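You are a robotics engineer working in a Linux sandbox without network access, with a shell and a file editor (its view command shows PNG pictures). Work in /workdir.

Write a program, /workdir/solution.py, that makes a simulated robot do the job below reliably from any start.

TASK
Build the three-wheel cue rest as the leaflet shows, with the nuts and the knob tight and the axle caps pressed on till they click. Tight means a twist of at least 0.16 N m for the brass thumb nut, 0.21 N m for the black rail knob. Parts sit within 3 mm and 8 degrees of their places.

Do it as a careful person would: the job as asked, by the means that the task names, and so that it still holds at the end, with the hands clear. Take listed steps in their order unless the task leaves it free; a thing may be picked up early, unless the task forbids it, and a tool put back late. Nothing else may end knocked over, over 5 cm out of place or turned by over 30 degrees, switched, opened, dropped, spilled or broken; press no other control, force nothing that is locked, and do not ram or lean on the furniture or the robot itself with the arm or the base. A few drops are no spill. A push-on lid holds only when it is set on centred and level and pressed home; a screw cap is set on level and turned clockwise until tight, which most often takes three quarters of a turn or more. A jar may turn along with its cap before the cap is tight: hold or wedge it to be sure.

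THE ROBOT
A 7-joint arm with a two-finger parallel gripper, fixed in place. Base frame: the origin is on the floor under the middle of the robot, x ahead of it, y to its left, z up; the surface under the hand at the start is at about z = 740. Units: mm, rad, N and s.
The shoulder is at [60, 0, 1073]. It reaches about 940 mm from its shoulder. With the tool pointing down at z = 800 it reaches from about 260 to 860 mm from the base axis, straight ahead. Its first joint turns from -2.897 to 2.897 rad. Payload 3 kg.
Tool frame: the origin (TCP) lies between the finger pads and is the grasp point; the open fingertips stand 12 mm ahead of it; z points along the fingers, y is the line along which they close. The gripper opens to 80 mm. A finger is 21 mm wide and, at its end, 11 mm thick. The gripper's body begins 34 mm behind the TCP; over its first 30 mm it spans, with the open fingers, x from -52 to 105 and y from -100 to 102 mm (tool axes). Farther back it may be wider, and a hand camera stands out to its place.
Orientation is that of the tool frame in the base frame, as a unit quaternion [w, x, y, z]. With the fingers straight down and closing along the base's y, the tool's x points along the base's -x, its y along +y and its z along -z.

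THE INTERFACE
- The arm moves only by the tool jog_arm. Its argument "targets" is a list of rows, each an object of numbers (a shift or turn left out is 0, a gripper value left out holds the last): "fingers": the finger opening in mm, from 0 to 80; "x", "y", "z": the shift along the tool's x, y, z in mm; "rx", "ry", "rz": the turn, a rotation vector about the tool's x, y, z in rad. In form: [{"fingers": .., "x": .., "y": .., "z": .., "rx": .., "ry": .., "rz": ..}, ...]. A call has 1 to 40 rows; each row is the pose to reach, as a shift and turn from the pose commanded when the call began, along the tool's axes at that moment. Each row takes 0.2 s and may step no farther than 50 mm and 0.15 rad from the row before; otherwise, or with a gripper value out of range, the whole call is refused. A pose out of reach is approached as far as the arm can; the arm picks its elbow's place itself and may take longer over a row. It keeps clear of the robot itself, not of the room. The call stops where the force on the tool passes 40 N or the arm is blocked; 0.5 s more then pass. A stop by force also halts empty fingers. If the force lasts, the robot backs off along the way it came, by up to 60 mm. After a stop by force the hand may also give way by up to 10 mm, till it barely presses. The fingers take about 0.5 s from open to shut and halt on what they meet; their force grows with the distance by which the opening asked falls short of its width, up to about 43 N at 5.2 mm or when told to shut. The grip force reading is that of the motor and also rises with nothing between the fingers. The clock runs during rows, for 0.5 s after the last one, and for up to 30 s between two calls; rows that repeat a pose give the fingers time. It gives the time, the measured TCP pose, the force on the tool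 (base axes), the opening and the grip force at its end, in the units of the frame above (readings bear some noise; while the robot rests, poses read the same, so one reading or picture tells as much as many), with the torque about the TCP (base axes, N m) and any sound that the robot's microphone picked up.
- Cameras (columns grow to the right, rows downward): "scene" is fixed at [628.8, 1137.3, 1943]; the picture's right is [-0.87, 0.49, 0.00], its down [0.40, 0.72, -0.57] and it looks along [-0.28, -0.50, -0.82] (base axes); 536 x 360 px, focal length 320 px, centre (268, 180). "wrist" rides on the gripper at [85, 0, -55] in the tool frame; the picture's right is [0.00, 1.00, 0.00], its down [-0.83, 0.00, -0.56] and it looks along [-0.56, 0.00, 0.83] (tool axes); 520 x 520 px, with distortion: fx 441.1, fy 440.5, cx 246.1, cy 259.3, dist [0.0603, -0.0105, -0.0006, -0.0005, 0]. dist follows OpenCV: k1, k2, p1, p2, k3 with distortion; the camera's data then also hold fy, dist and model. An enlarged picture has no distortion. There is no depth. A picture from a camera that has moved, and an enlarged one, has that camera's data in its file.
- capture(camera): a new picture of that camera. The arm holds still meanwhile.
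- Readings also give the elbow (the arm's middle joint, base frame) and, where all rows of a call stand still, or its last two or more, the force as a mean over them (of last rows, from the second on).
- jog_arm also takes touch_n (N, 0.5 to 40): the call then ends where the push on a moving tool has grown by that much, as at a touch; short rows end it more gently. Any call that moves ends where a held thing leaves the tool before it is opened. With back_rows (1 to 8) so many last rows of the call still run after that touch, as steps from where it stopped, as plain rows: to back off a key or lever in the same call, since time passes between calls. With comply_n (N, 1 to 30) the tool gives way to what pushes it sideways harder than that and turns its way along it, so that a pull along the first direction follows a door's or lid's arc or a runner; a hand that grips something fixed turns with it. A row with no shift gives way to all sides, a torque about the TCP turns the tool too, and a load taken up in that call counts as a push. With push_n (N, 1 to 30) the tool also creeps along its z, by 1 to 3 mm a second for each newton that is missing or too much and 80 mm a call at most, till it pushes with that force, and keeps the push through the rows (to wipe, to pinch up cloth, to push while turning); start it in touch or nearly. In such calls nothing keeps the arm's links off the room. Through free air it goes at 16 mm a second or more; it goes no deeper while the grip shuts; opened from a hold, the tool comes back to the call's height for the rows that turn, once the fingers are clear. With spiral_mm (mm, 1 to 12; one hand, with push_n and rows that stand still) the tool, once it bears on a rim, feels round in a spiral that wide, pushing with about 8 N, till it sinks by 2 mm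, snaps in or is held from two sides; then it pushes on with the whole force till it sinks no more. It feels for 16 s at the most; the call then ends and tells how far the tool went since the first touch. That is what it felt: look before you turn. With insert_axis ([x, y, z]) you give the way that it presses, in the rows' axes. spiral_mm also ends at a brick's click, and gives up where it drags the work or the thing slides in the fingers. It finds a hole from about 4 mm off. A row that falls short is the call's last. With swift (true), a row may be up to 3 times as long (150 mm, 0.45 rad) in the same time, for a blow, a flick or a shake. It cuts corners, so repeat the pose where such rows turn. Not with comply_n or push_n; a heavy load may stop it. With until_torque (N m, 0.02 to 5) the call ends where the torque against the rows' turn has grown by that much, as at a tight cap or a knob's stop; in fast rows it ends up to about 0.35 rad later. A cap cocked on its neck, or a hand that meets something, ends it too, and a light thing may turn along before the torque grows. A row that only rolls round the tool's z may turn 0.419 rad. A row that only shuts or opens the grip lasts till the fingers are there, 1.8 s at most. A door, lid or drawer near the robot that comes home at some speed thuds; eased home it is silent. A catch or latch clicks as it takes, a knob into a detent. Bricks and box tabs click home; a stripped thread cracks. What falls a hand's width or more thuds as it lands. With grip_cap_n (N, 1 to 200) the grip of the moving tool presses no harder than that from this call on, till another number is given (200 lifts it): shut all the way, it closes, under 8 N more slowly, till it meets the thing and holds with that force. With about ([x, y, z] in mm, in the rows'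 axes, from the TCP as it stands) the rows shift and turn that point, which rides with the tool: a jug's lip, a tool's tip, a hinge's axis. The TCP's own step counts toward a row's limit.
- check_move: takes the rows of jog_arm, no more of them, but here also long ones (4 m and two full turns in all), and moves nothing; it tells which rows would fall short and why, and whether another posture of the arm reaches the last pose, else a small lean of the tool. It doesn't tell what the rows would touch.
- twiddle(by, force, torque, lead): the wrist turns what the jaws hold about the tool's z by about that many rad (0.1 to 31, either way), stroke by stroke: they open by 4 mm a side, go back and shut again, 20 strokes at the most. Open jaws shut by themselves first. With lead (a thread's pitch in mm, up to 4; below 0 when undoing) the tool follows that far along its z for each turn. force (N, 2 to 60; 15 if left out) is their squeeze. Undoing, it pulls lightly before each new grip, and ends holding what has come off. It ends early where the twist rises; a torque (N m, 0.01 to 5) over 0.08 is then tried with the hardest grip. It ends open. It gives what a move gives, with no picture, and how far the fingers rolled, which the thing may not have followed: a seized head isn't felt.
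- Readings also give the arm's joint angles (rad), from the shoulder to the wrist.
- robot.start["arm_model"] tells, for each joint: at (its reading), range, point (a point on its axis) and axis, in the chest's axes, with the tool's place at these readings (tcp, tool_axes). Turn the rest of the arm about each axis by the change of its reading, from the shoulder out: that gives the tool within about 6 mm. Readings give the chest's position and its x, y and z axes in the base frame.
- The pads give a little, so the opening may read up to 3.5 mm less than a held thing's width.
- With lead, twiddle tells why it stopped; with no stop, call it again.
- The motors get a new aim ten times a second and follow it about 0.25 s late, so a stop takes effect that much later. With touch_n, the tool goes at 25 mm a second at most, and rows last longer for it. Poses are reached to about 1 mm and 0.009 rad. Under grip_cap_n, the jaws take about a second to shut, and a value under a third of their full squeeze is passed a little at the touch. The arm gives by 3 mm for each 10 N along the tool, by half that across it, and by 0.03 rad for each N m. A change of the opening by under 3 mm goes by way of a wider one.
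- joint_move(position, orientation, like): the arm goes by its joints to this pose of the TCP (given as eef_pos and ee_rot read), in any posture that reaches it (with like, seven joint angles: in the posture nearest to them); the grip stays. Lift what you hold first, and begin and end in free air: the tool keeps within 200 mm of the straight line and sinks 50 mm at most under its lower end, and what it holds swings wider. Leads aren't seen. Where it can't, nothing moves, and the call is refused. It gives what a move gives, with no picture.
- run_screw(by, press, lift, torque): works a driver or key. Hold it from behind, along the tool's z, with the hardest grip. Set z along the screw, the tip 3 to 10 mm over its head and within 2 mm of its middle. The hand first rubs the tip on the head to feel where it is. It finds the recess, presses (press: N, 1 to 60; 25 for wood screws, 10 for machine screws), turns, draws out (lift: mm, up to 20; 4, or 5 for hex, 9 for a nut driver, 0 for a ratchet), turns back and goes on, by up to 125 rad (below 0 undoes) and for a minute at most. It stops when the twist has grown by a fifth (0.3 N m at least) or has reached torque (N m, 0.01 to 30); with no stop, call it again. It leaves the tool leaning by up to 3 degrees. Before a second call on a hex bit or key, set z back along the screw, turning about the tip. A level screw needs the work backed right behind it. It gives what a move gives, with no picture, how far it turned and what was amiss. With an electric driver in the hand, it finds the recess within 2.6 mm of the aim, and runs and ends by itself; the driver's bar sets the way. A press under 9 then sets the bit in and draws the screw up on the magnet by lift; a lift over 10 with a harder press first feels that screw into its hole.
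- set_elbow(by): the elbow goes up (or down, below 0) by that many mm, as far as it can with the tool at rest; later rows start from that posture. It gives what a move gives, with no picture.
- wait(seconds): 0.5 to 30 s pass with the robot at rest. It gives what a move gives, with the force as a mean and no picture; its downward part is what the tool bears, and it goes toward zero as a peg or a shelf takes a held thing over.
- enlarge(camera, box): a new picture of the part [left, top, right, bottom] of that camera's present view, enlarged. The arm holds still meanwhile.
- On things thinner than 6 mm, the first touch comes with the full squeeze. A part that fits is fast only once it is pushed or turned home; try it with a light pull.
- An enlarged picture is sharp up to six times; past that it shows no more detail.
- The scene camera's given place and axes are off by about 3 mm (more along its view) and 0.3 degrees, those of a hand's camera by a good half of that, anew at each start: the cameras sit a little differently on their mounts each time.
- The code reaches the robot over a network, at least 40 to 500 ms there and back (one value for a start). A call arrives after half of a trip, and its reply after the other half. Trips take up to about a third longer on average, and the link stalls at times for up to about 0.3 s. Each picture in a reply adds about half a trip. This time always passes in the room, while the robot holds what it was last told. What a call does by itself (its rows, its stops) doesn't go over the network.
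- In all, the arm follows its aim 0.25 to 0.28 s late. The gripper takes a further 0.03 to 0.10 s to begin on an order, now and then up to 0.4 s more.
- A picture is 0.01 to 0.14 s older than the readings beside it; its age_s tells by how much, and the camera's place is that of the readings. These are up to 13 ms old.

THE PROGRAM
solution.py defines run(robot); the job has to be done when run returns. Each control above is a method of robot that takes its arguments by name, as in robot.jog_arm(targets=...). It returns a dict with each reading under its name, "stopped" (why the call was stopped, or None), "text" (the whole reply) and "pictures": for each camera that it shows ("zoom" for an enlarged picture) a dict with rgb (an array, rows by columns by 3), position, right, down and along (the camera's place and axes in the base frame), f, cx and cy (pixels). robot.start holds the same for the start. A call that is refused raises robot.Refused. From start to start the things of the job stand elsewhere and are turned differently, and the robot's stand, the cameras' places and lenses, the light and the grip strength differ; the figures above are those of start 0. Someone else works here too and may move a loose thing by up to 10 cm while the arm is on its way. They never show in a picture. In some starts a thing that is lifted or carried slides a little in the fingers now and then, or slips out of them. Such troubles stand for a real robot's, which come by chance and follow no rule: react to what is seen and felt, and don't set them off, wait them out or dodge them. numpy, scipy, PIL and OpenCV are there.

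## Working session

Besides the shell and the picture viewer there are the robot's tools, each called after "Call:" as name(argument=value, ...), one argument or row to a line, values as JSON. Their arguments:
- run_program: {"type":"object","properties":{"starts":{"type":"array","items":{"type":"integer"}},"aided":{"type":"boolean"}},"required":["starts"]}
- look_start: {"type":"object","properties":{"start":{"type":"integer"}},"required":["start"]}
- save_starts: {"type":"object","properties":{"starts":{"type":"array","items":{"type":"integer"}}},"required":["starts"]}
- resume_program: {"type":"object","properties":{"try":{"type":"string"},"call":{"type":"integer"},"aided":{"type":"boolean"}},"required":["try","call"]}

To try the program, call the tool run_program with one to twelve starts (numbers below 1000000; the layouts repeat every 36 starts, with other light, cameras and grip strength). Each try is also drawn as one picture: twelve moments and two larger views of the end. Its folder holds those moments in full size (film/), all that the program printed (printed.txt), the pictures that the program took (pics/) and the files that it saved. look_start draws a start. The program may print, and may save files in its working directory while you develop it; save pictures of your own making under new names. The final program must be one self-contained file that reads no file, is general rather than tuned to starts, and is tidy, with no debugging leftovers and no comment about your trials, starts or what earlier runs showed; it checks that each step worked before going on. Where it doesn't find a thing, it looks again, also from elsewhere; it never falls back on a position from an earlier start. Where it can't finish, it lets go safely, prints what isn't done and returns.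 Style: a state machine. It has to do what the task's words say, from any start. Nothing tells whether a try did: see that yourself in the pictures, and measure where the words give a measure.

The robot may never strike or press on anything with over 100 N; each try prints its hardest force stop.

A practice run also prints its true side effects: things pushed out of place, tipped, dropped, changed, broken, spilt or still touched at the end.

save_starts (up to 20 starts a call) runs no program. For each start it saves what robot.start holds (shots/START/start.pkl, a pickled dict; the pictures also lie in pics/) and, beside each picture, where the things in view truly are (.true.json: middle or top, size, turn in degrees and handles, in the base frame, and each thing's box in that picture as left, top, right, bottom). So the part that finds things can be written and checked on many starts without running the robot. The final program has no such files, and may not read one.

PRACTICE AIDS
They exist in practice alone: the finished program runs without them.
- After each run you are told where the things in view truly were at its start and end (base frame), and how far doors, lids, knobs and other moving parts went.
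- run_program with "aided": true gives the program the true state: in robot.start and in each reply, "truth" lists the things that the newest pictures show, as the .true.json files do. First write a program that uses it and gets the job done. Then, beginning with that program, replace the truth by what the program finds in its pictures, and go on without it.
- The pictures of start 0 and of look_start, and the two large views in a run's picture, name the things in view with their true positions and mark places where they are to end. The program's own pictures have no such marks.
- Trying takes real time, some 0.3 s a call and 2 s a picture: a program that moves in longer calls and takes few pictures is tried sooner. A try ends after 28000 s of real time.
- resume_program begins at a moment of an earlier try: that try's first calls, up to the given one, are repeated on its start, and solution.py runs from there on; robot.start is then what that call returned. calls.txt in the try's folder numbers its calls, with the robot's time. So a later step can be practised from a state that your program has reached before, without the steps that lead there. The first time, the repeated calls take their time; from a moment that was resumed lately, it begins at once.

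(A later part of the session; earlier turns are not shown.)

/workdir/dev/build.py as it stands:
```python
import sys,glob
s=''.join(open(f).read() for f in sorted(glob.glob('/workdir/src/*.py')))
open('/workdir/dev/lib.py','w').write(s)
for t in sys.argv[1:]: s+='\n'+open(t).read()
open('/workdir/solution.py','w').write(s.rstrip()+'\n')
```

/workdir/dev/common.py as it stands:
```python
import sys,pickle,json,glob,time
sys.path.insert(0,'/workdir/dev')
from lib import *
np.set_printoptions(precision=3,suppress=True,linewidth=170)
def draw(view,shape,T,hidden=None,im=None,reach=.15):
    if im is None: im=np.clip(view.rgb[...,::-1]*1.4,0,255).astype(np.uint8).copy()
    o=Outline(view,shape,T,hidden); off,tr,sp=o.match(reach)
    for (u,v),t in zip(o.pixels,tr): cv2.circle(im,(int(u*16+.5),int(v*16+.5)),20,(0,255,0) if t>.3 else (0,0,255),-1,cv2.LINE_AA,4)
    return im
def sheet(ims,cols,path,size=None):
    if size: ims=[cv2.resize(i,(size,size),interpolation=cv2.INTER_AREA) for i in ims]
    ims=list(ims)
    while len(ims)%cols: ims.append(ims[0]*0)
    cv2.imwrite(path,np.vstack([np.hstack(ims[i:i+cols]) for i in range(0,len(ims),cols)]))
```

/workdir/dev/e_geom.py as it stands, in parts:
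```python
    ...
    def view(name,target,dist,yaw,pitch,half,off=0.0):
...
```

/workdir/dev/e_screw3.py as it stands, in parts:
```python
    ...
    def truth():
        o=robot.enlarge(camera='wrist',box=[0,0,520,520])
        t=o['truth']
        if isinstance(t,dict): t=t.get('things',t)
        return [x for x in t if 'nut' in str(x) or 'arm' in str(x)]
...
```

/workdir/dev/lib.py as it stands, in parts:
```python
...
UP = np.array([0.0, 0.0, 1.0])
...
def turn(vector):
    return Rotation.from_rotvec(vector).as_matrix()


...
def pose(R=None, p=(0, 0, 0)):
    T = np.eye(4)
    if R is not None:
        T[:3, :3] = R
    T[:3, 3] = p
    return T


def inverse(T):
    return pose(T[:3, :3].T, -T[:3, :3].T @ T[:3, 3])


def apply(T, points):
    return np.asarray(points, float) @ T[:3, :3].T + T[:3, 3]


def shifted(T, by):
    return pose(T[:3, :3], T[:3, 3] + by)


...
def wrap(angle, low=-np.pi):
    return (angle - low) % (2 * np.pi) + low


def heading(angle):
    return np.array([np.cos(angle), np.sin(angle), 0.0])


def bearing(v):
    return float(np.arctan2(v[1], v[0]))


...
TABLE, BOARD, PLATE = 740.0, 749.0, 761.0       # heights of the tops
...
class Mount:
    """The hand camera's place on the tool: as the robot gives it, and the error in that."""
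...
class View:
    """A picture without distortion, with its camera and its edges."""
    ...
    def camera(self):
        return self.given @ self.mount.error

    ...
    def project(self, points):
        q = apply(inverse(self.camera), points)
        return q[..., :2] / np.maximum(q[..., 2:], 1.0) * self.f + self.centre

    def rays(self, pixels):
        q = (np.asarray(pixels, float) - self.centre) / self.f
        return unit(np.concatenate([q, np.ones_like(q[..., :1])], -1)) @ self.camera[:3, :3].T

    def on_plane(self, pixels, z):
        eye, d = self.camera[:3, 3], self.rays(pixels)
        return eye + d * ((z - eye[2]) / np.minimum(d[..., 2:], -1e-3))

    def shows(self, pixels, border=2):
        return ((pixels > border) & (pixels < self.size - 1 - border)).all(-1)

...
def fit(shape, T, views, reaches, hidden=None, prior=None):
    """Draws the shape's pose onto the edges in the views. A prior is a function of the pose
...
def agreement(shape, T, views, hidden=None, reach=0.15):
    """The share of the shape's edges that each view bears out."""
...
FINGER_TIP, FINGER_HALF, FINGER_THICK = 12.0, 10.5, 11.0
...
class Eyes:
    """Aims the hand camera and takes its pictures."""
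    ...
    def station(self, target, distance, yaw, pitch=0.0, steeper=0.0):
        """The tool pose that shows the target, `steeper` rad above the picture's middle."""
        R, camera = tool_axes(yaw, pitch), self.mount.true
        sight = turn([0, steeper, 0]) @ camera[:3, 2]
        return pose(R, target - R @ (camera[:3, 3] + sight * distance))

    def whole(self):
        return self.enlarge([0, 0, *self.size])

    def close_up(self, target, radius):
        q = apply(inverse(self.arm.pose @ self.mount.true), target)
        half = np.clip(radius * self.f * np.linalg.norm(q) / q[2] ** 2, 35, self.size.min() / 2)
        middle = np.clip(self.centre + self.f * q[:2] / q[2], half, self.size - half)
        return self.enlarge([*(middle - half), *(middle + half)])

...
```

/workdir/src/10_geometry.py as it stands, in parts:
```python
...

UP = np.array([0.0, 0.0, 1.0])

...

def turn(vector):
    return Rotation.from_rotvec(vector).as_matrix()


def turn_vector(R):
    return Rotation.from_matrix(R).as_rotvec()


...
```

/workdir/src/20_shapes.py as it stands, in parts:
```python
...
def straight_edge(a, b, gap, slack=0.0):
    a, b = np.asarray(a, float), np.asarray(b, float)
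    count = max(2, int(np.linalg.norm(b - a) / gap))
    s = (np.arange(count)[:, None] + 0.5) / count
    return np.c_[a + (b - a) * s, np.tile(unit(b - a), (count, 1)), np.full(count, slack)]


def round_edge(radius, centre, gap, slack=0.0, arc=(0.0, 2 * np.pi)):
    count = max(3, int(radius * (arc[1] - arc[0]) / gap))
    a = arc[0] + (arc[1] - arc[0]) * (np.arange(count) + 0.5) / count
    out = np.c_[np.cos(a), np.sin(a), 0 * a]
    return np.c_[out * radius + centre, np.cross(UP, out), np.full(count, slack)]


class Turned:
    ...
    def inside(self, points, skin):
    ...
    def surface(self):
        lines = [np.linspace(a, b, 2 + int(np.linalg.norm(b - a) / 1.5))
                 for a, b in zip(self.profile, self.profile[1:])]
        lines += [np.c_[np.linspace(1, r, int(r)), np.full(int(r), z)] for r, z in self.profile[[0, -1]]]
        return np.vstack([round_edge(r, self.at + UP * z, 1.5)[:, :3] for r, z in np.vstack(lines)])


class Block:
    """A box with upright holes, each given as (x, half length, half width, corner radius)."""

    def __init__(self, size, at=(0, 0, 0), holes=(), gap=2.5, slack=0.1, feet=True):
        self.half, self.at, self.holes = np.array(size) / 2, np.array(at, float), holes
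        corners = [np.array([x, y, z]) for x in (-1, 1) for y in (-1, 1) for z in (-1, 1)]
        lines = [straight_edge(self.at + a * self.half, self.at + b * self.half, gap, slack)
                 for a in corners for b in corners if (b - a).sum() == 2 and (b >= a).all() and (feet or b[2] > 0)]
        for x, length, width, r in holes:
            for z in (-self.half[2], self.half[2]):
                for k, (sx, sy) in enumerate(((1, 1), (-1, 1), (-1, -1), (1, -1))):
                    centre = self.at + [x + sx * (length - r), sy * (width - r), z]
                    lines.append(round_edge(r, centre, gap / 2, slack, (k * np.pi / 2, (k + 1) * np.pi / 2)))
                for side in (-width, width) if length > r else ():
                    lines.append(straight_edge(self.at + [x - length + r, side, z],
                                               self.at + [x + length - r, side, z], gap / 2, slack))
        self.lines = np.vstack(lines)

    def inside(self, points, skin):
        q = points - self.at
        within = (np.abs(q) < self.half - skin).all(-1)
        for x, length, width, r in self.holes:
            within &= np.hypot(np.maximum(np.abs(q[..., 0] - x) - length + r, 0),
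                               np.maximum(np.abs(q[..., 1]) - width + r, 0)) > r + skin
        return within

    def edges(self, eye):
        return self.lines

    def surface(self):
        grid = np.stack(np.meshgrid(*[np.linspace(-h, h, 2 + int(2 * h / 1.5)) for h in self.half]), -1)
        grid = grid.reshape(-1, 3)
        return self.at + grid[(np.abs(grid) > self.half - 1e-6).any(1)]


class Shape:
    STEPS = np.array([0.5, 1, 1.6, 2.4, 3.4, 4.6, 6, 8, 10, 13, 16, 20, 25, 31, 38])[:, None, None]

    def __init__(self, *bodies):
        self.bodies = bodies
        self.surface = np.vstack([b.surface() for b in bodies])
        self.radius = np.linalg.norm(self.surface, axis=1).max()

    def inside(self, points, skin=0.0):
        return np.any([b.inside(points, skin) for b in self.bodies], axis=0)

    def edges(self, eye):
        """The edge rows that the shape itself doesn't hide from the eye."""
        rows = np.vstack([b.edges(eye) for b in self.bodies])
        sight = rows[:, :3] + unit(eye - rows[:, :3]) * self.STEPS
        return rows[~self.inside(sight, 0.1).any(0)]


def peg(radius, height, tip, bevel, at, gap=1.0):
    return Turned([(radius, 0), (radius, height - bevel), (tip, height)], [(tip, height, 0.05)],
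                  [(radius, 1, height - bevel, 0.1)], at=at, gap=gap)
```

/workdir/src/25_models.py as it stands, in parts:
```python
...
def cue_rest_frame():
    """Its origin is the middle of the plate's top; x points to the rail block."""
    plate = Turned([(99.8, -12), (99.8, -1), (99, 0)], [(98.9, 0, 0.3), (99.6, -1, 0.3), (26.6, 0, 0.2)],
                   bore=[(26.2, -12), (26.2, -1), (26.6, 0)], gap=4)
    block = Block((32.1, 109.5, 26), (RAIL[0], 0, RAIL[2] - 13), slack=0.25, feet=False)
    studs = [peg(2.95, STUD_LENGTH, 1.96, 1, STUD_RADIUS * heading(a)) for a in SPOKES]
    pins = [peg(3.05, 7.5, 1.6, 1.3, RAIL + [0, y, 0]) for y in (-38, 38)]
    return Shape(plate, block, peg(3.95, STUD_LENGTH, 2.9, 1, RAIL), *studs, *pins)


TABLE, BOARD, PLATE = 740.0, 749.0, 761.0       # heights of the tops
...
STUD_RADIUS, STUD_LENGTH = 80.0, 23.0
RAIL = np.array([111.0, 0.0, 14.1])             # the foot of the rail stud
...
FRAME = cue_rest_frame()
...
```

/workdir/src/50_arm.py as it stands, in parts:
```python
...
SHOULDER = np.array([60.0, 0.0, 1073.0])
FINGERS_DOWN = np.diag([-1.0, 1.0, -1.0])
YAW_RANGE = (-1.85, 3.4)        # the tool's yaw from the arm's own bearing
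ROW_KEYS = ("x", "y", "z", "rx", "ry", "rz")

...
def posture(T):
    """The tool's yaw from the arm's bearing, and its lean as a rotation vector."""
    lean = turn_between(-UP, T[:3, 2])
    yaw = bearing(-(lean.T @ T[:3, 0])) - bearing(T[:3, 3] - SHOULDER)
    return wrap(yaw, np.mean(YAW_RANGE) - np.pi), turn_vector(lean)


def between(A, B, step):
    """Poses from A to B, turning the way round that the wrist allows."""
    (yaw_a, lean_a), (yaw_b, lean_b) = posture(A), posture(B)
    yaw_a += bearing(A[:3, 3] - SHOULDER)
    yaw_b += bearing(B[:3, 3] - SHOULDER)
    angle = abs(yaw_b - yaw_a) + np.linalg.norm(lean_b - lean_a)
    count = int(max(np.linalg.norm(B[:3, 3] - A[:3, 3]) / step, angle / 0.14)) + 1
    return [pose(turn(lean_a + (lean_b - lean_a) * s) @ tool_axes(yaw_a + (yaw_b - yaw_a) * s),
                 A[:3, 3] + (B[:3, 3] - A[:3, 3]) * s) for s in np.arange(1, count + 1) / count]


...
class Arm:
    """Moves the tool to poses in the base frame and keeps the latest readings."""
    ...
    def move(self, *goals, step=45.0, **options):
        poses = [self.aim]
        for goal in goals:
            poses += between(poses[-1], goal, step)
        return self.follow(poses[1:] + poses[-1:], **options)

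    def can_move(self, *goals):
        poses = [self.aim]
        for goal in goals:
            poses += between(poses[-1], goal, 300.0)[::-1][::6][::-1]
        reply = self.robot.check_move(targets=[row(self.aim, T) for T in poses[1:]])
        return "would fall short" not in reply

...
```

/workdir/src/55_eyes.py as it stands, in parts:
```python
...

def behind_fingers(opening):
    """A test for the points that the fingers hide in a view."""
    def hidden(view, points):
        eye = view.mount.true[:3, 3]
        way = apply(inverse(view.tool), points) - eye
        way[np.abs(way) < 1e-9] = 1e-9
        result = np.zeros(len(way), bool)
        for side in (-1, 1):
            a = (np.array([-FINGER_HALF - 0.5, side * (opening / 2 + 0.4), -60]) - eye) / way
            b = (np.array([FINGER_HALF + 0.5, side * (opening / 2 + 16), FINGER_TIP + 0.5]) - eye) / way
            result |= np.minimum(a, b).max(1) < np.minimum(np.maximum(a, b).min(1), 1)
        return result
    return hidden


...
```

View /workdir/tmp/a.jpg

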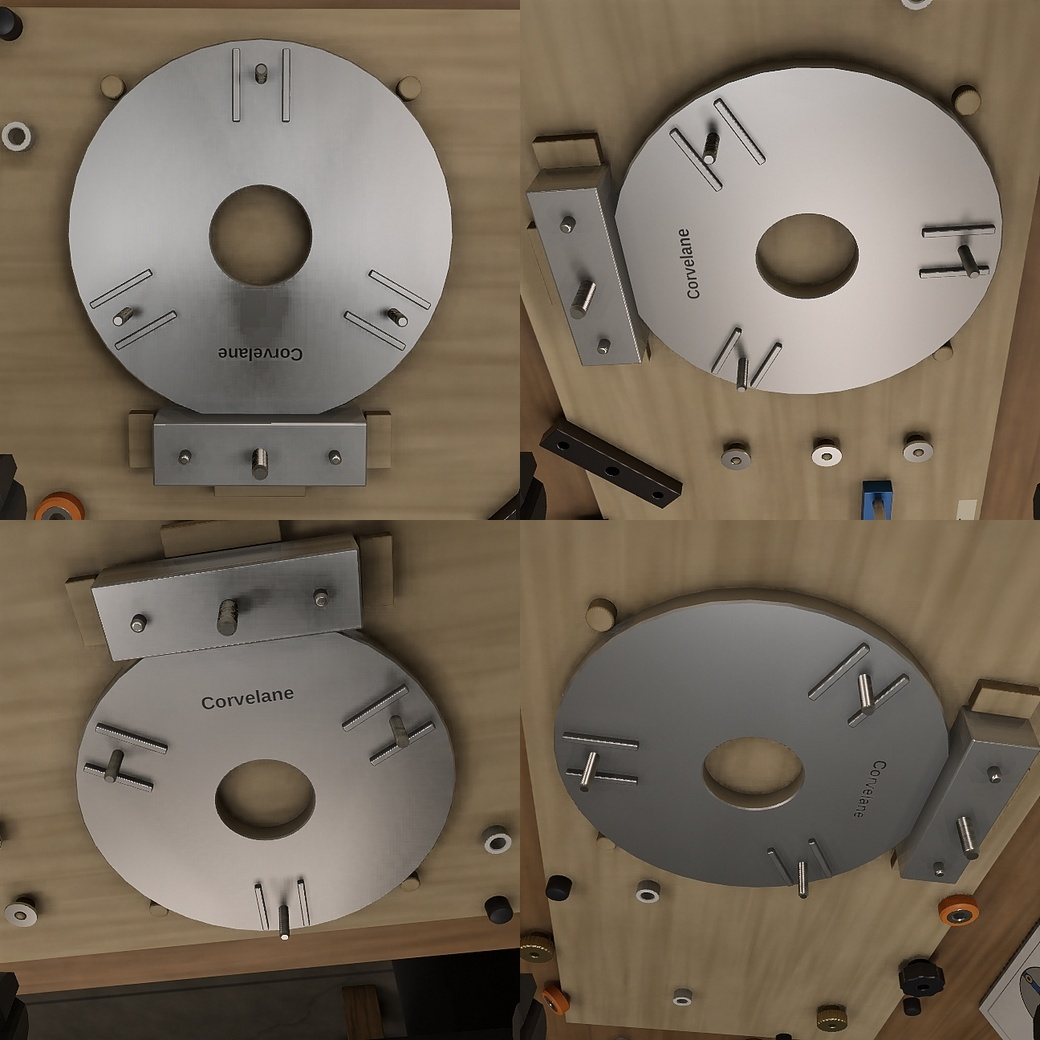

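```bash
cd /workdir && python3 - <<'E'
import re
s=open('src/20_shapes.py').read()
s=s.replace("""        return np.vstack([round_edge(r, self.at + UP * z, 1.5)[:, :3] for r, z in np.vstack(lines)])
""","""        points = np.vstack([round_edge(r, self.at + UP * z, 1.5)[:, :3] for r, z in np.vstack(lines)])
        return points[self.inside(points, -0.05)]
""")
s=s.replace("""        return self.at + grid[(np.abs(grid) > self.half - 1e-6).any(1)]
""","""        points = self.at + grid[(np.abs(grid) > self.half - 1e-6).any(1)]
        return points[self.inside(points, -0.05)]
""")
open('src/20_shapes.py','w').write(s)
s=open('src/50_arm.py').read()
s=s.replace('''YAW_RANGE = (-1.85, 3.4)        # the tool's yaw from the arm's own bearing
''','''EASY_YAW = 0.78                 # the middle of the wrist's range, from the arm's own bearing
''').replace("wrap(yaw, np.mean(YAW_RANGE) - np.pi)","wrap(yaw, EASY_YAW - np.pi)")
s=s.replace('''def between(A, B, step):''','''def within_reach(T):
    """Whether the wrist, which sits behind the tool and beside its axis, can take its place."""
    wrist = T[..., :3, 3] - 207 * T[..., :3, 2] - SHOULDER
    along = (wrist * T[..., :3, 2]).sum(-1)
    across = np.sqrt(np.maximum((wrist ** 2).sum(-1) - along ** 2, 0))
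    return (np.hypot(along, across - 88) < 706) & (np.hypot(wrist[..., 0], wrist[..., 1]) > 230)


def between(A, B, step):''')
s=s.replace('''    angle = abs(yaw_b - yaw_a) + np.linalg.norm(lean_b - lean_a)
    count = int(max(np.linalg.norm(B[:3, 3] - A[:3, 3]) / step, angle / 0.14)) + 1
''','''    angle = abs(yaw_b - yaw_a) + np.linalg.norm(lean_b - lean_a)
    only_rolls = np.allclose(A[:3, 2:], B[:3, 2:], atol=1e-6) and np.allclose(lean_a, 0, atol=1e-6)
    count = int(max(np.linalg.norm(B[:3, 3] - A[:3, 3]) / step, angle / (0.4 if only_rolls else 0.14))) + 1
''')
open('src/50_arm.py','w').write(s)
E
cat > src/60_bench.py <<'E'
# ---------------------------------------------------------------- the bench and the room on it

def grid(*axes):
    return np.stack(np.meshgrid(*axes, indexing="ij"), -1).reshape(-1, len(axes))


def finger_points(inner, opening):
    """The space that the fingers sweep as they go from the opening to the inner width."""
    levels = []
    for z in (FINGER_TIP, 8, 3, -4, -13, -23, -34):
        outer = opening / 2 + FINGER_THICK + 0.35 * (FINGER_TIP - z)
        ys = np.linspace(inner / 2, outer, 2 + int((outer - inner / 2) / 3.5))
        levels.append(grid(np.linspace(-FINGER_HALF, FINGER_HALF, 7), np.r_[-ys, ys], [z]))
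    return np.vstack(levels)


def body_points():
    underside = grid(np.linspace(-52, 105, 15), np.linspace(-102, 102, 19), [-34])
    underside = underside[np.hypot(underside[:, 0], underside[:, 1]) < 125]
    rim = underside[np.hypot(underside[:, 0], underside[:, 1]) > 95][::3]
    wrist = [round_edge(r, UP * z, 40)[:, :3] for r, z in ((70, -90), (80, -150), (100, -230))]
    return np.vstack([underside, rim * [1.12, 1, 2.3], *wrist])


BODY = body_points()


class Relief:
    """The heights of what stands on the table, on a grid of 1 mm along the board's axes."""
    CORNER, SIZE = np.array([-330.0, -700.0, 0.0]), np.array([900, 1400])

    def __init__(self, board):
        self.to_grid = pose(None, -self.CORNER) @ inverse(shifted(board, -UP * board[2, 3]))
        self.height = np.full(self.SIZE, TABLE, np.float32)
        self.grown = {}

    def cells(self, points):
        ij = np.clip(apply(self.to_grid, points)[..., :2].round().astype(int), 0, self.SIZE - 1)
        return ij[..., 0], ij[..., 1]

    def add(self, points):
        np.maximum.at(self.height, self.cells(points), points[:, 2].astype(np.float32))

    def widened(self, margin):
        if margin not in self.grown:
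            disc = cv2.getStructuringElement(cv2.MORPH_ELLIPSE, (2 * margin + 1,) * 2) if margin > 1 else None
            self.grown[margin] = cv2.dilate(self.height, disc)
        return self.grown[margin]

    def room(self, T, points, margin):
        """How far the lowest of the points, placed by T, is above what lies within the margin."""
        placed = apply(T, points)
        return float((placed[:, 2] - self.widened(margin)[self.cells(placed)]).min())

    def hand_fits(self, T, fingers, margin=1):
        return self.room(T, fingers, margin) > 0.9 and self.room(T, BODY, 9) > 3
E
cat > dev/e_data.py <<'E'
import pickle,time
LOG=open('log.txt','w')
np.set_printoptions(precision=2,suppress=True,linewidth=170)
t0=time.time()
def log(*a): print(round(time.time()-t0),*a,file=LOG,flush=True)
class Spy:
    def __init__(s,r): s.r=r; s.start=r.start; s.Refused=r.Refused; s.truth={}; s.pics=[]; s.label=None
    def jog_arm(s,**k):
        o=s.r.jog_arm(**k)
        std=('clock','eef_pos','ee_rot','joint','elbow','chest','wrist_force','moment','grip','mean')
        x=[l for l in o['text'].split('\n') if l and not l.startswith(std)]
        if x: log('   ',s.label,x)
        return o
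    def check_move(s,**k): return s.r.check_move(**k)
    def enlarge(s,**k):
        o=s.r.enlarge(**k); p=dict(o['pictures']['zoom']); p['rgb']=cv2.imencode('.png',np.asarray(p['rgb']))[1]
        for t in o['truth']: s.truth[(t['name'],tuple(t['centre']))]=t
        s.pics.append((s.label,p,o['truth'],s.arm.pose)); return o
def run(robot):
    r=Spy(robot); a=Arm(r); e=Eyes(r,a); r.arm=a
    b0=bearing(a.pose[:3,3]-SHOULDER)
    def things(k): return [t for t in r.truth.values() if k in t['name']]
    for db in (0,.55,-.55,1.1,-1.1):
        if db and things('frame') and things('board') and abs(db)>1: break
        tg=SHOULDER+heading(b0+db)*590; tg[2]=750
        T=e.station(tg,500,b0+db,.12); r.label=('seek',db); a.move(T,T); e.whole()
    f=things('frame')[0]
    F=pose(turn(UP*np.radians(f['yaw']+90)),f['centre'])@pose(None,[-14.5,0,0]); F[2,3]=761
    B=F@pose(None,[22,0,-12])
    rel=Relief(B)
    def leaf(x,y,yaw):
        g=grid(np.arange(0,200.),np.arange(-212,212.)); 
        rel.add(apply(pose(turn(UP*yaw),[x,y,740]),np.c_[g[:,0]-96.5,g[:,1],np.minimum(g[:,0]*265/134,265)])); rel.grown={}
    fp=finger_points(70,80)
    def go(tg,d,yo,p0,st=0.):
        b=bearing(tg-SHOULDER)
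        opts=sorted(((abs(yo*(1-s))+2*abs(dp),yo*s,p0+dp) for s in (1,.7,.4,0) for dp in (0,-.15,-.3,-.45,.15,.3)))
        for c,y,p in opts:
            T=e.station(tg,d,b+y,p,st)
            if not within_reach(T) or rel.room(T,BODY,9)<15 or rel.room(T,fp,9)<15: continue
            for up in (0,60,140):
                way=[T] if not up else [shifted(a.aim,UP*up),shifted(T,UP*up),T]
                ps=[a.aim]
                for g in way: ps+=between(ps[-1],g,45)
                if all(rel.room(q,BODY,9)>8 and rel.room(q,fp,9)>8 and within_reach(q) for q in ps[1:]):
                    if not a.can_move(*way): log('cannot',r.label,y,p,up); continue
                    if c: log('alt',r.label,y,p)
                    ok=a.move(*way,T,T)
                    if not ok: log('move failed',r.label,a.pose[:3,3],T[:3,3])
                    return True
        log('no station',r.label); return False
    for y in (-300,0,300):
        r.label=('survey',y)
        if go(apply(B,[15,y,0]),470,0,.25):
            e.whole()
            for box in ([0,0,290,290],[230,0,520,290],[0,230,290,520],[230,230,520,520]): e.enlarge(box)
    L=things('leaflet')
    if L: leaf(*L[0]['centre'][:2],np.radians(L[0]['yaw']+90))
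    else:
        log('no leaflet truth'); p=apply(F,[296,0,0]); leaf(p[0],p[1],bearing(F[:3,0]))
    for yo,p in ((-1.3,.1),(1.2,.0),(2.9,.1)):
        r.label=('frame',yo)
        if go(apply(F,[10,0,0]),290,yo,p): e.close_up(apply(F,[10,0,0]),130)
    parts=[t for t in r.truth.values() if 'cue rest' not in t['name']]
    log(len(parts),'parts')
    parts.sort(key=lambda t:apply(inverse(B),t['centre'])[1])
    seen={}; side=1
    for t in parts:
        seen[t['name']]=seen.get(t['name'],0)+1
        c=np.array(t['centre']); q=apply(inverse(B),c)
        edge=min(abs(abs(q[0])-140) if abs(q[1])<375 else 99,abs(abs(q[1])-350) if abs(q[0])<165 else 99)
        if seen[t['name']]>1 and t.get('tilt',0)<4 and edge>18: continue
        side=-side
        for yo in (-.8*side,.8*side):
            r.label=('part',t['name'],tuple(c),yo)
            if go(c,180,yo,0,.09):
                e.whole(); e.close_up(c,62 if max(t['size'])>60 else 30)
    pickle.dump((r.pics,e.mount.given,a.reply['clock']),open('data.pkl','wb'))
    log('done',a.reply['clock'])
E
python3 dev/build.py dev/e_data.py && python3 -c "import solution" && rm -f log.txt
```

```text
(no output)
```

Call:
run_program(
  starts=[0,5,8,14],
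  aided=true,
)

```text
start 0: the program ran to its end; ended at 110 s after 133 calls; force stops 0; side effects: none; picture: runs/012_start0/film.png
truly, at the start (base frame, mm): blue slide arm middle [813.0, -278.0, 757.0], turned -147.0 degrees; wide steel washer middle [562.0, -138.0, 758.0], turned -135.0 degrees; white nylon spacer middle [419.0, -441.0, 753.0], turned -141.0 degrees; blue slide arm middle [675.0, -124.0, 766.0], turned 71.0 degrees; wide steel washer middle [605.0, -180.0, 758.0], turned -135.0 degrees; blue slide arm middle [713.0, -241.0, 766.0], turned -116.0 degrees; wide steel washer middle [647.0, -223.0, 758.0], turned -135.0 degrees; white nylon spacer middle [566.0, -446.0, 753.0], turned 13.0 degrees; orange rest wheel middle [402.0, -401.0, 754.0], turned -7.0 degrees; rail clamp bar middle [643.0, -13.0, 754.0], turned 175.0 degrees; brass thumb nut middle [626.0, -424.0, 748.0], turned -50.0 degrees; black rail knob middle [306.0, -305.0, 753.0], turned 140.0 degrees; cue rest frame middle [506.0, -308.0, 773.0], turned -135.0 degrees; cue rest board middle [511.0, -313.0, 750.0], turned -135.0 degrees
truly, at the end (base frame, mm): blue slide arm middle [813.0, -278.0, 757.0], turned -147.0 degrees; blue slide arm middle [675.0, -124.0, 766.0], turned 71.0 degrees; rail clamp bar middle [643.0, -13.0, 754.0], turned 175.0 degrees; cue rest frame middle [506.0, -308.0, 773.0], turned -135.0 degrees; cue rest board middle [511.0, -313.0, 750.0], turned -135.0 degrees

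start 5: the program crashed; ended at 16 s after 10 calls; force stops 0; side effects: none; picture: runs/012_start5/film.png
truly, at the start (base frame, mm): blue slide arm middle [87.0, 675.0, 766.0], turned -9.0 degrees; white nylon spacer middle [567.0, 341.0, 753.0], turned -107.0 degrees; orange rest wheel middle [642.0, 410.0, 754.0], turned -113.0 degrees; blue slide arm middle [113.0, 835.0, 760.0], turned 38.0 degrees; orange rest wheel middle [450.0, 241.0, 752.0], turned 136.0 degrees; blue slide arm middle [288.0, 800.0, 766.0], turned 118.0 degrees; white nylon spacer middle [686.0, 378.0, 744.0], turned 147.0 degrees; orange rest wheel middle [412.0, 351.0, 754.0], turned 178.0 degrees; rail clamp bar middle [218.0, 791.0, 754.0], turned -56.0 degrees; brass thumb nut middle [682.0, 490.0, 748.0], turned 18.0 degrees; black axle cap middle [539.0, 199.0, 747.0], turned -21.0 degrees; brass thumb nut middle [577.0, 447.0, 756.0], turned 140.0 degrees; black axle cap middle [493.0, 192.0, 745.0], turned 118.0 degrees; black rail knob middle [240.0, 424.0, 749.0], turned 17.0 degrees; cue rest frame middle [343.0, 541.0, 773.0], turned -45.0 degrees; cue rest board middle [349.0, 547.0, 750.0], turned -45.0 degrees
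truly, at the end (base frame, mm): blue slide arm middle [87.0, 675.0, 766.0], turned -9.0 degrees; blue slide arm middle [113.0, 835.0, 760.0], turned 38.0 degrees; blue slide arm middle [288.0, 800.0, 766.0], turned 118.0 degrees; rail clamp bar middle [218.0, 791.0, 754.0], turned -56.0 degrees; black rail knob middle [240.0, 424.0, 749.0], turned 17.0 degrees
Traceback (most recent call last):
  File "solution.py", line 650, in run
    f=things('frame')[0]
      ~~~~~~~~~~~~~~~^^^
IndexError: list index out of range

start 8: the program crashed; ended at 23 s after 10 calls; force stops 0; side effects: none; picture: runs/012_start8/film.png
truly, at the start (base frame, mm): blue slide arm middle [153.0, 698.0, 766.0], turned 48.0 degrees; white nylon spacer middle [625.0, 334.0, 753.0], turned -135.0 degrees; orange rest wheel middle [562.0, 465.0, 752.0], turned -96.0 degrees; white nylon spacer middle [556.0, 141.0, 744.0], turned -127.0 degrees; orange rest wheel middle [555.0, 327.0, 754.0], turned 133.0 degrees; blue slide arm middle [198.0, 642.0, 766.0], turned -96.0 degrees; white nylon spacer middle [603.0, 387.0, 753.0], turned -9.0 degrees; orange rest wheel middle [520.0, 359.0, 754.0], turned 34.0 degrees; rail clamp bar middle [407.0, 625.0, 752.0], turned 148.0 degrees; brass thumb nut middle [357.0, 285.0, 756.0], turned 180.0 degrees; black axle cap middle [405.0, 197.0, 745.0], turned -31.0 degrees; brass thumb nut middle [530.0, 503.0, 752.0], turned -91.0 degrees; black axle cap middle [467.0, 320.0, 754.0], turned 17.0 degrees; brass thumb nut middle [494.0, 159.0, 756.0], turned 104.0 degrees; black rail knob middle [627.0, 243.0, 750.0], turned 116.0 degrees; cue rest frame middle [343.0, 471.0, 773.0], turned -45.0 degrees
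truly, at the end (base frame, mm): blue slide arm middle [153.0, 698.0, 766.0], turned 48.0 degrees; white nylon spacer middle [625.0, 334.0, 753.0], turned -135.0 degrees; blue slide arm middle [16.0, 659.0, 764.0], turned 15.0 degrees; white nylon spacer middle [556.0, 141.0, 744.0], turned -127.0 degrees; blue slide arm middle [198.0, 642.0, 766.0], turned -96.0 degrees; rail clamp bar middle [407.0, 625.0, 752.0], turned 148.0 degrees; black axle cap middle [405.0, 197.0, 745.0], turned -31.0 degrees; brass thumb nut middle [494.0, 159.0, 756.0], turned 104.0 degrees; black axle cap middle [599.0, 100.0, 745.0], turned -126.0 degrees; black rail knob middle [627.0, 243.0, 750.0], turned 116.0 degrees
Traceback (most recent call last):
  File "solution.py", line 650, in run
    f=things('frame')[0]
      ~~~~~~~~~~~~~~~^^^
IndexError: list index out of range

start 14: the program crashed; ended at 17 s after 10 calls; force stops 0; side effects: none; picture: runs/012_start14/film.png
truly, at the start (base frame, mm): blue slide arm middle [101.0, 705.0, 766.0], turned -18.0 degrees; white nylon spacer middle [680.0, 385.0, 753.0], turned -112.0 degrees; orange rest wheel middle [426.0, 337.0, 752.0], turned -141.0 degrees; blue slide arm middle [132.0, 850.0, 764.0], turned 88.0 degrees; white nylon spacer middle [642.0, 429.0, 753.0], turned 73.0 degrees; orange rest wheel middle [552.0, 250.0, 752.0], turned -73.0 degrees; blue slide arm middle [183.0, 606.0, 766.0], turned -43.0 degrees; white nylon spacer middle [514.0, 207.0, 744.0], turned 163.0 degrees; orange rest wheel middle [462.0, 416.0, 754.0], turned -45.0 degrees; rail clamp bar middle [283.0, 795.0, 754.0], turned -54.0 degrees; black axle cap middle [400.0, 399.0, 754.0], turned 94.0 degrees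; black axle cap middle [547.0, 384.0, 754.0], turned -169.0 degrees; brass thumb nut middle [501.0, 463.0, 756.0], turned -55.0 degrees; black rail knob middle [682.0, 447.0, 758.0], turned 41.0 degrees; cue rest frame middle [379.0, 577.0, 773.0], turned -45.0 degrees; cue rest board middle [384.0, 582.0, 750.0], turned -45.0 degrees
truly, at the end (base frame, mm): blue slide arm middle [101.0, 705.0, 766.0], turned -18.0 degrees; blue slide arm middle [132.0, 850.0, 764.0], turned 88.0 degrees; blue slide arm middle [183.0, 606.0, 766.0], turned -43.0 degrees; rail clamp bar middle [283.0, 795.0, 754.0], turned -54.0 degrees
Traceback (most recent call last):
  File "solution.py", line 650, in run
    f=things('frame')[0]
      ~~~~~~~~~~~~~~~^^^
IndexError: list index out of range
```

```bash
cd /workdir && cat runs/012_start0/log.txt | cut -c1-250; cat runs/012_start5/log.txt runs/012_start14/log.txt| cut -c1-250; python3 - <<'E'
import sys
sys.path.insert(0,'dev')
from common import *
ims=[]
for s in (0,5,8,14):
    f=sorted(glob.glob(f'runs/012_start{s}/pics/*zoom.png'))[:5]
    ims+=[cv2.imread(x) for x in f]
sheet(ims,5,'tmp/a.jpg',312)
E
```

```text
18 no leaflet truth
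26 20 parts
67 alt ('part', 'white nylon spacer', (np.float64(566.0), np.float64(-446.0), np.float64(753.0)), 0.8) 0.5599999999999999 0
70 alt ('part', 'white nylon spacer', (np.float64(566.0), np.float64(-446.0), np.float64(753.0)), -0.8) -0.5599999999999999 0
87 done 109.8
```

View /workdir/tmp/a.jpg

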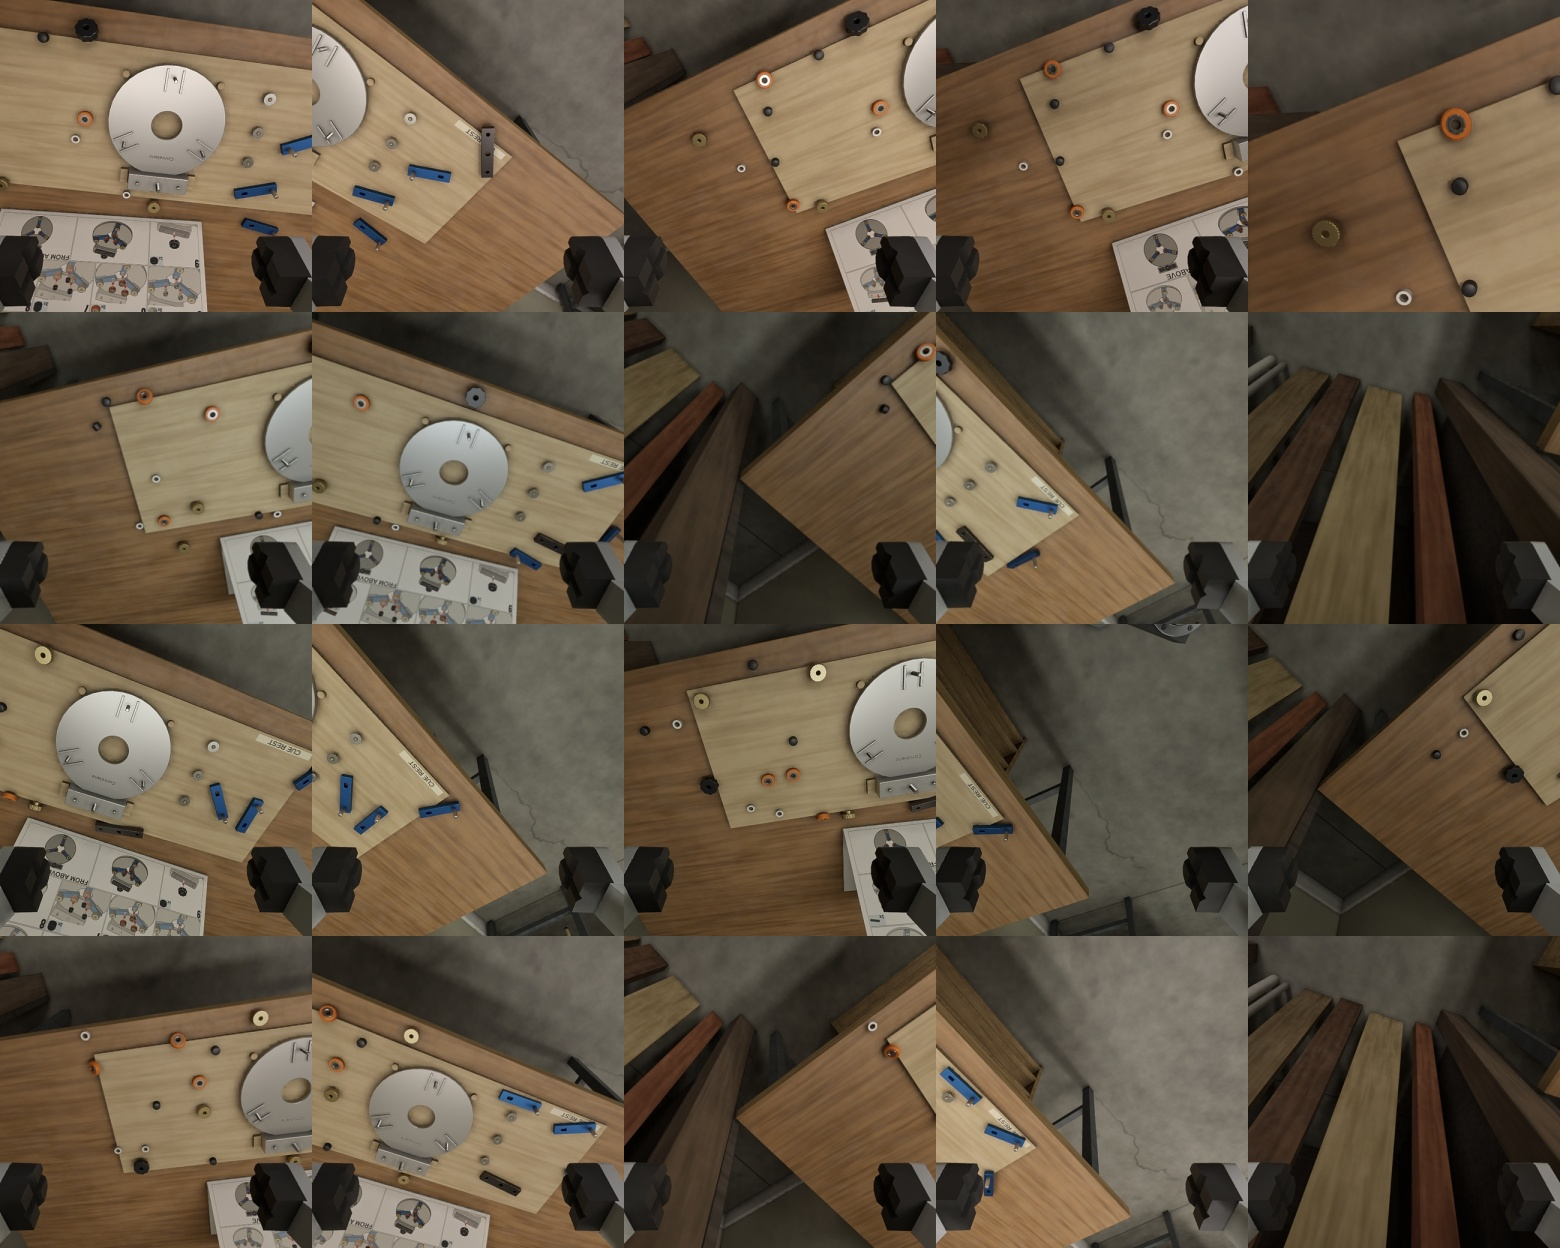

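```bash
cd /workdir && cat > src/35_search.py <<'E'
def anchor(T0, axes, spreads):
    """A prior that holds a pose near T0: the spreads are for shifts along and turns about the axes."""
    def equations(T):
        jacobian = np.kron(np.eye(2), axes.T @ T[:3, :3])
        misses = np.r_[axes.T @ (T0[:3, 3] - T[:3, 3]), axes.T @ turn_vector(T0[:3, :3] @ T[:3, :3].T)]
        return jacobian / np.array(spreads)[:, None], misses / spreads
    return equations


def level(T0):
    """A prior for a thing that lies flat at a known height."""
    return anchor(T0, np.eye(3), [FREE, FREE, 0.02, 0.0005, 0.0005, FREE])


def narrowing(reach, last=0.12):
    """Reaches for a fit that starts this far off."""
    return np.geomspace(reach, last, 3 + int(2.2 * np.log(reach / last)))


E
sed -i 's/^UP = np.array(\[0.0, 0.0, 1.0\])/UP = np.array([0.0, 0.0, 1.0])\nFREE = 1e6/' src/10_geometry.py
python3 - <<'E'
s=open('/workdir/src/25_models.py').read()
s=s.replace('''    return Shape(plate, block, peg(3.95, STUD_LENGTH, 2.9, 1, RAIL), *studs, *pins)
''','''    ribs = [Block((36, 3.8, 4), turn(UP * a) @ [76, y, 2], slack=0.35, gap=3, feet=False, yaw=a)
            for a in SPOKES for y in (-12.6, 12.6)]
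    return Shape(plate, block, peg(3.95, STUD_LENGTH, 2.9, 1, RAIL), *studs, *pins, *ribs)
''')
open('/workdir/src/25_models.py','w').write(s)
s=open('/workdir/src/20_shapes.py').read()
a=s.index('class Block:'); b=s.index('class Shape:')
s=s[:a]+'''class Block:
    """A box with upright holes, each given as (x, half length, half width, corner radius)."""

    def __init__(self, size, at=(0, 0, 0), holes=(), gap=2.5, slack=0.1, feet=True, yaw=0.0):
        self.half, self.place, self.holes = np.array(size) / 2, pose(turn(UP * yaw), at), holes
        corners = grid((-1, 1), (-1, 1), (-1, 1))
        lines = [straight_edge(a * self.half, b * self.half, gap, slack)
                 for a in corners for b in corners if (b - a).sum() == 2 and (b >= a).all() and (feet or b[2] > 0)]
        for x, length, width, r in holes:
            for z in (-self.half[2], self.half[2]):
                for k, (sx, sy) in enumerate(((1, 1), (-1, 1), (-1, -1), (1, -1))):
                    centre = [x + sx * (length - r), sy * (width - r), z]
                    lines.append(round_edge(r, centre, gap / 2, slack, (k * np.pi / 2, (k + 1) * np.pi / 2)))
                for y in (-width, width) if length > r else ():
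                    lines.append(straight_edge([x - length + r, y, z], [x + length - r, y, z], gap / 2, slack))
        lines = np.vstack(lines)
        self.lines = np.c_[apply(self.place, lines[:, :3]), lines[:, 3:6] @ self.place[:3, :3].T, lines[:, 6]]

    def inside(self, points, skin):
        q = apply(inverse(self.place), points)
        within = (np.abs(q) < self.half - skin).all(-1)
        for x, length, width, r in self.holes:
            within &= np.hypot(np.maximum(np.abs(q[..., 0] - x) - length + r, 0),
                               np.maximum(np.abs(q[..., 1]) - width + r, 0)) > r + skin
        return within

    def edges(self, eye):
        return self.lines

    def surface(self):
        points = grid(*[np.linspace(-h, h, 2 + int(2 * h / 1.5)) for h in self.half])
        points = apply(self.place, points[(np.abs(points) > self.half - 1e-6).any(1)])
        return points[self.inside(points, -0.05)]


'''+s[b:]
open('/workdir/src/20_shapes.py','w').write(s)
s=open('/workdir/src/60_bench.py').read()
g='''def grid(*axes):
    return np.stack(np.meshgrid(*axes, indexing="ij"), -1).reshape(-1, len(axes))


'''
s=s.replace(g,''); open('/workdir/src/60_bench.py','w').write(s)
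s=open('/workdir/src/10_geometry.py').read()
s=s.replace('def turn(vector):',g+'def turn(vector):'); open('/workdir/src/10_geometry.py','w').write(s)
E
cat > src/65_finding.py <<'E'


# ---------------------------------------------------------------- finding things

def from_above(view, origin, size):
    """The view's log colours on the level grid of 1 mm that starts at origin, and where they are known."""
    M = inverse(view.camera) @ origin
    K = np.array([[view.f, 0, view.centre[0]], [0, view.f, view.centre[1]], [0, 0, 1]])
    H = K @ M[:3, [1, 0, 3]]

    def warp(image):
        return cv2.warpPerspective(image, H, (int(size[1]), int(size[0])),
                                   flags=cv2.INTER_LINEAR | cv2.WARP_INVERSE_MAP)
    blur = 0.3 * max(1.0, view.f * view.camera[2, 2] / (origin[2, 3] - view.camera[2, 3]))
    colours = cv2.GaussianBlur(np.log(view.rgb.astype(np.float32) + 8), (0, 0), blur)
    pixels = grid(np.arange(0, view.size[1], 4), np.arange(0, view.size[0], 4))[:, ::-1] + 1.5
    clear = ~behind_fingers(80, 3.0)(view, view.on_plane(pixels, origin[2, 3])) & (view.rays(pixels)[:, 2] < -0.4)
    clear = cv2.resize(clear.reshape(view.size[1] // 4, -1).astype(np.float32), tuple(view.size))
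    return warp(colours), warp(clear) > 0.99


def disc(radius, size):
    return (np.hypot(*np.mgrid[-size:size + 1, -size:size + 1]) <= radius).astype(np.float32)


def mean_over(kernel):
    return kernel / kernel.sum()


def find_frame(view):
    """The frame's pose if the view shows it: a grey ring on wood, with the frame's edges."""
    origin = pose(None, view.on_plane(view.centre, PLATE) - [450, 450, 0])
    colours, known = from_above(view, origin, (900, 900))
    warmth = np.clip(colours[..., 0] - colours[..., 2], -0.1, 0.6)
    warmth = np.where(known, warmth - warmth[known].mean(), 0)
    kernel = (mean_over(disc(20, 120)) + mean_over(disc(118, 120) - disc(106, 120))
              - 2 * mean_over(disc(94, 120) - disc(32, 120)))
    response = cv2.filter2D(warmth, -1, kernel)
    centre = apply(origin, [*np.unravel_index(response.argmax(), response.shape), 0])
    plate = Shape(FRAME.bodies[0], points=False)
    T = fit(plate, pose(None, centre), [view], narrowing(5, 0.6), prior=level(pose(None, centre)))
    turned = [pose(turn(UP * yaw), T[:3, 3]) for yaw in np.arange(0, 2 * np.pi, 0.05)]
    T = max(turned, key=lambda T: agreement(FRAME, T, [view], reach=1.5)[0])
    T = fit(FRAME, T, [view], narrowing(2, 0.4), prior=level(T))
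    whole = view.shows(view.project(apply(T, round_edge(100, np.zeros(3), 20)[:, :3]))).all()
    return T if whole and agreement(FRAME, T, [view], reach=0.4)[0] > 0.25 else None
E
sed -i 's/Shape(FRAME.bodies\[0\], points=False)/Shape(FRAME.bodies[0])/' src/65_finding.py
python3 - <<'E'
s=open('/workdir/src/55_eyes.py').read()
s=s.replace("def behind_fingers(opening):","def behind_fingers(opening, margin=0.5):").replace("""[-FINGER_HALF - 0.5, side * (opening / 2 + 0.4), -60]""","""[-FINGER_HALF - margin, side * (opening / 2 + 0.9 - margin), -60]""").replace("[FINGER_HALF + 0.5, side * (opening / 2 + 16), FINGER_TIP + 0.5]","[FINGER_HALF + margin, side * (opening / 2 + 26), FINGER_TIP + margin]")
open('/workdir/src/55_eyes.py','w').write(s)
E
cat >> dev/common.py <<'E'
def load_view(png,mount):
    p=json.load(open(png.replace('.png','.json'))); p['rgb']=cv2.imread(png)[...,::-1]; return View(p,mount)
def default_mount():
    R=np.array([[0,1,0],[-.8273,0,-.5618],[-.5618,0,.8273]]).T
    return Mount(pose(Rotation.from_matrix(R).as_matrix(),[85.1,0,-55.5]))
E
python3 dev/build.py && python3 - <<'E'
import sys
sys.path.insert(0,'/workdir/dev')
t=__import__('time').time()
from common import *
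print(time.time()-t)
ims=[]
for s in (0,5,8,14):
    for f in sorted(glob.glob(f'/workdir/runs/012_start{s}/pics/*zoom.png'))[:4]:
        v=load_view(f,default_mount()); t=time.time(); T=find_frame(v)
        print(s,None if T is None else (T[:3,3],np.degrees(bearing(T[:3,0])),agreement(FRAME,T,[v],reach=.4)),round(time.time()-t,1))
        if T is not None: ims.append(draw(v,FRAME,T,reach=.4))
sheet(ims,2,'/workdir/tmp/a.jpg')
E
```

```text
0.5816164016723633
0 (array([ 495.059, -299.43 ,  761.003]), np.float64(-45.28908130023594), array([0.395])) 1.5
0 None 1.4
0 None 1.5
0 None 1.4
5 None 1.4
5 (array([332.348, 530.327, 760.997]), np.float64(45.24424955517403), array([0.286])) 1.5
5 None 1.4
5 None 1.3
8 None 1.4
8 None 1.5
8 None 1.4
8 None 1.4
14 None 1.0
14 (array([367.061, 565.863, 760.998]), np.float64(45.55809933033761), array([0.297])) 1.2
14 None 0.9
14 None 0.9
```

```bash
cd /workdir && python3 - <<'E'
s=open('/workdir/src/65_finding.py').read()
s=s.replace("return T if whole and agreement(FRAME, T, [view], reach=0.4)[0] > 0.25 else None","return T if whole and agreement(plate, T, [view], reach=0.6)[0] > 0.3 else None")
open('/workdir/src/65_finding.py','w').write(s)
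E
python3 dev/build.py && python3 - <<'E'
import sys
sys.path.insert(0,'/workdir/dev')
from common import *
import lib
ag=lib.agreement; last=[]
def spy(S,T,v,**k):
    r=ag(S,T,v,**k); last[:]=[T,r]; return r
lib.agreement=spy
ims=[]
for s in (0,5,8,14):
    for f in sorted(glob.glob(f'/workdir/runs/012_start{s}/pics/*zoom.png'))[:3]:
        v=load_view(f,default_mount()); t=time.time(); T=find_frame(v)
        print(s,T is not None,last[0][:3,3],round(np.degrees(bearing(last[0][:3,0]))),last[1],ag(FRAME,last[0],[v],reach=.4),v.faint)
        if T is not None or (s==8 and not len(ims)>2): ims.append(draw(v,FRAME,last[0],reach=.4))
sheet(ims,2,'/workdir/tmp/a.jpg')
E
```

```text
0 True [ 495.059 -299.43   761.003] -45 [0.593] [0.395] 0.024742995008826256
0 False [ 493.878 -300.229  761.   ] -2 [0.262] [0.205] 0.02286909855157137
0 False [ 544.293 -686.476  761.   ] 47 [0.086] [0.108] 0.025964821308851242
5 False [332.797 530.925 761.   ] -2 [0.207] [0.162] 0.026380524590611458
5 True [332.348 530.327 760.997] 45 [0.473] [0.286] 0.024134925186634064
5 False [ 677.381 -236.722  761.   ] -2 [0.057] [0.029] 0.025419381067156792
8 True [331.316 459.093 760.997] 46 [0.39] [0.241] 0.024654854640364647
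8 False [ -5.718 580.801 761.   ] -18 [0.018] [0.046] 0.022497386291623116
8 False [331.345 458.884 760.999] -2 [0.249] [0.168] 0.02680733110010624
14 False [366.534 566.879 761.   ] -2 [0.205] [0.159] 0.02650130595266819
14 True [367.061 565.863 760.998] 46 [0.5] [0.297] 0.023290308743715286
14 False [546.246  -6.06  761.   ] -37 [0.046] [0.055] 0.026337147310376167
```

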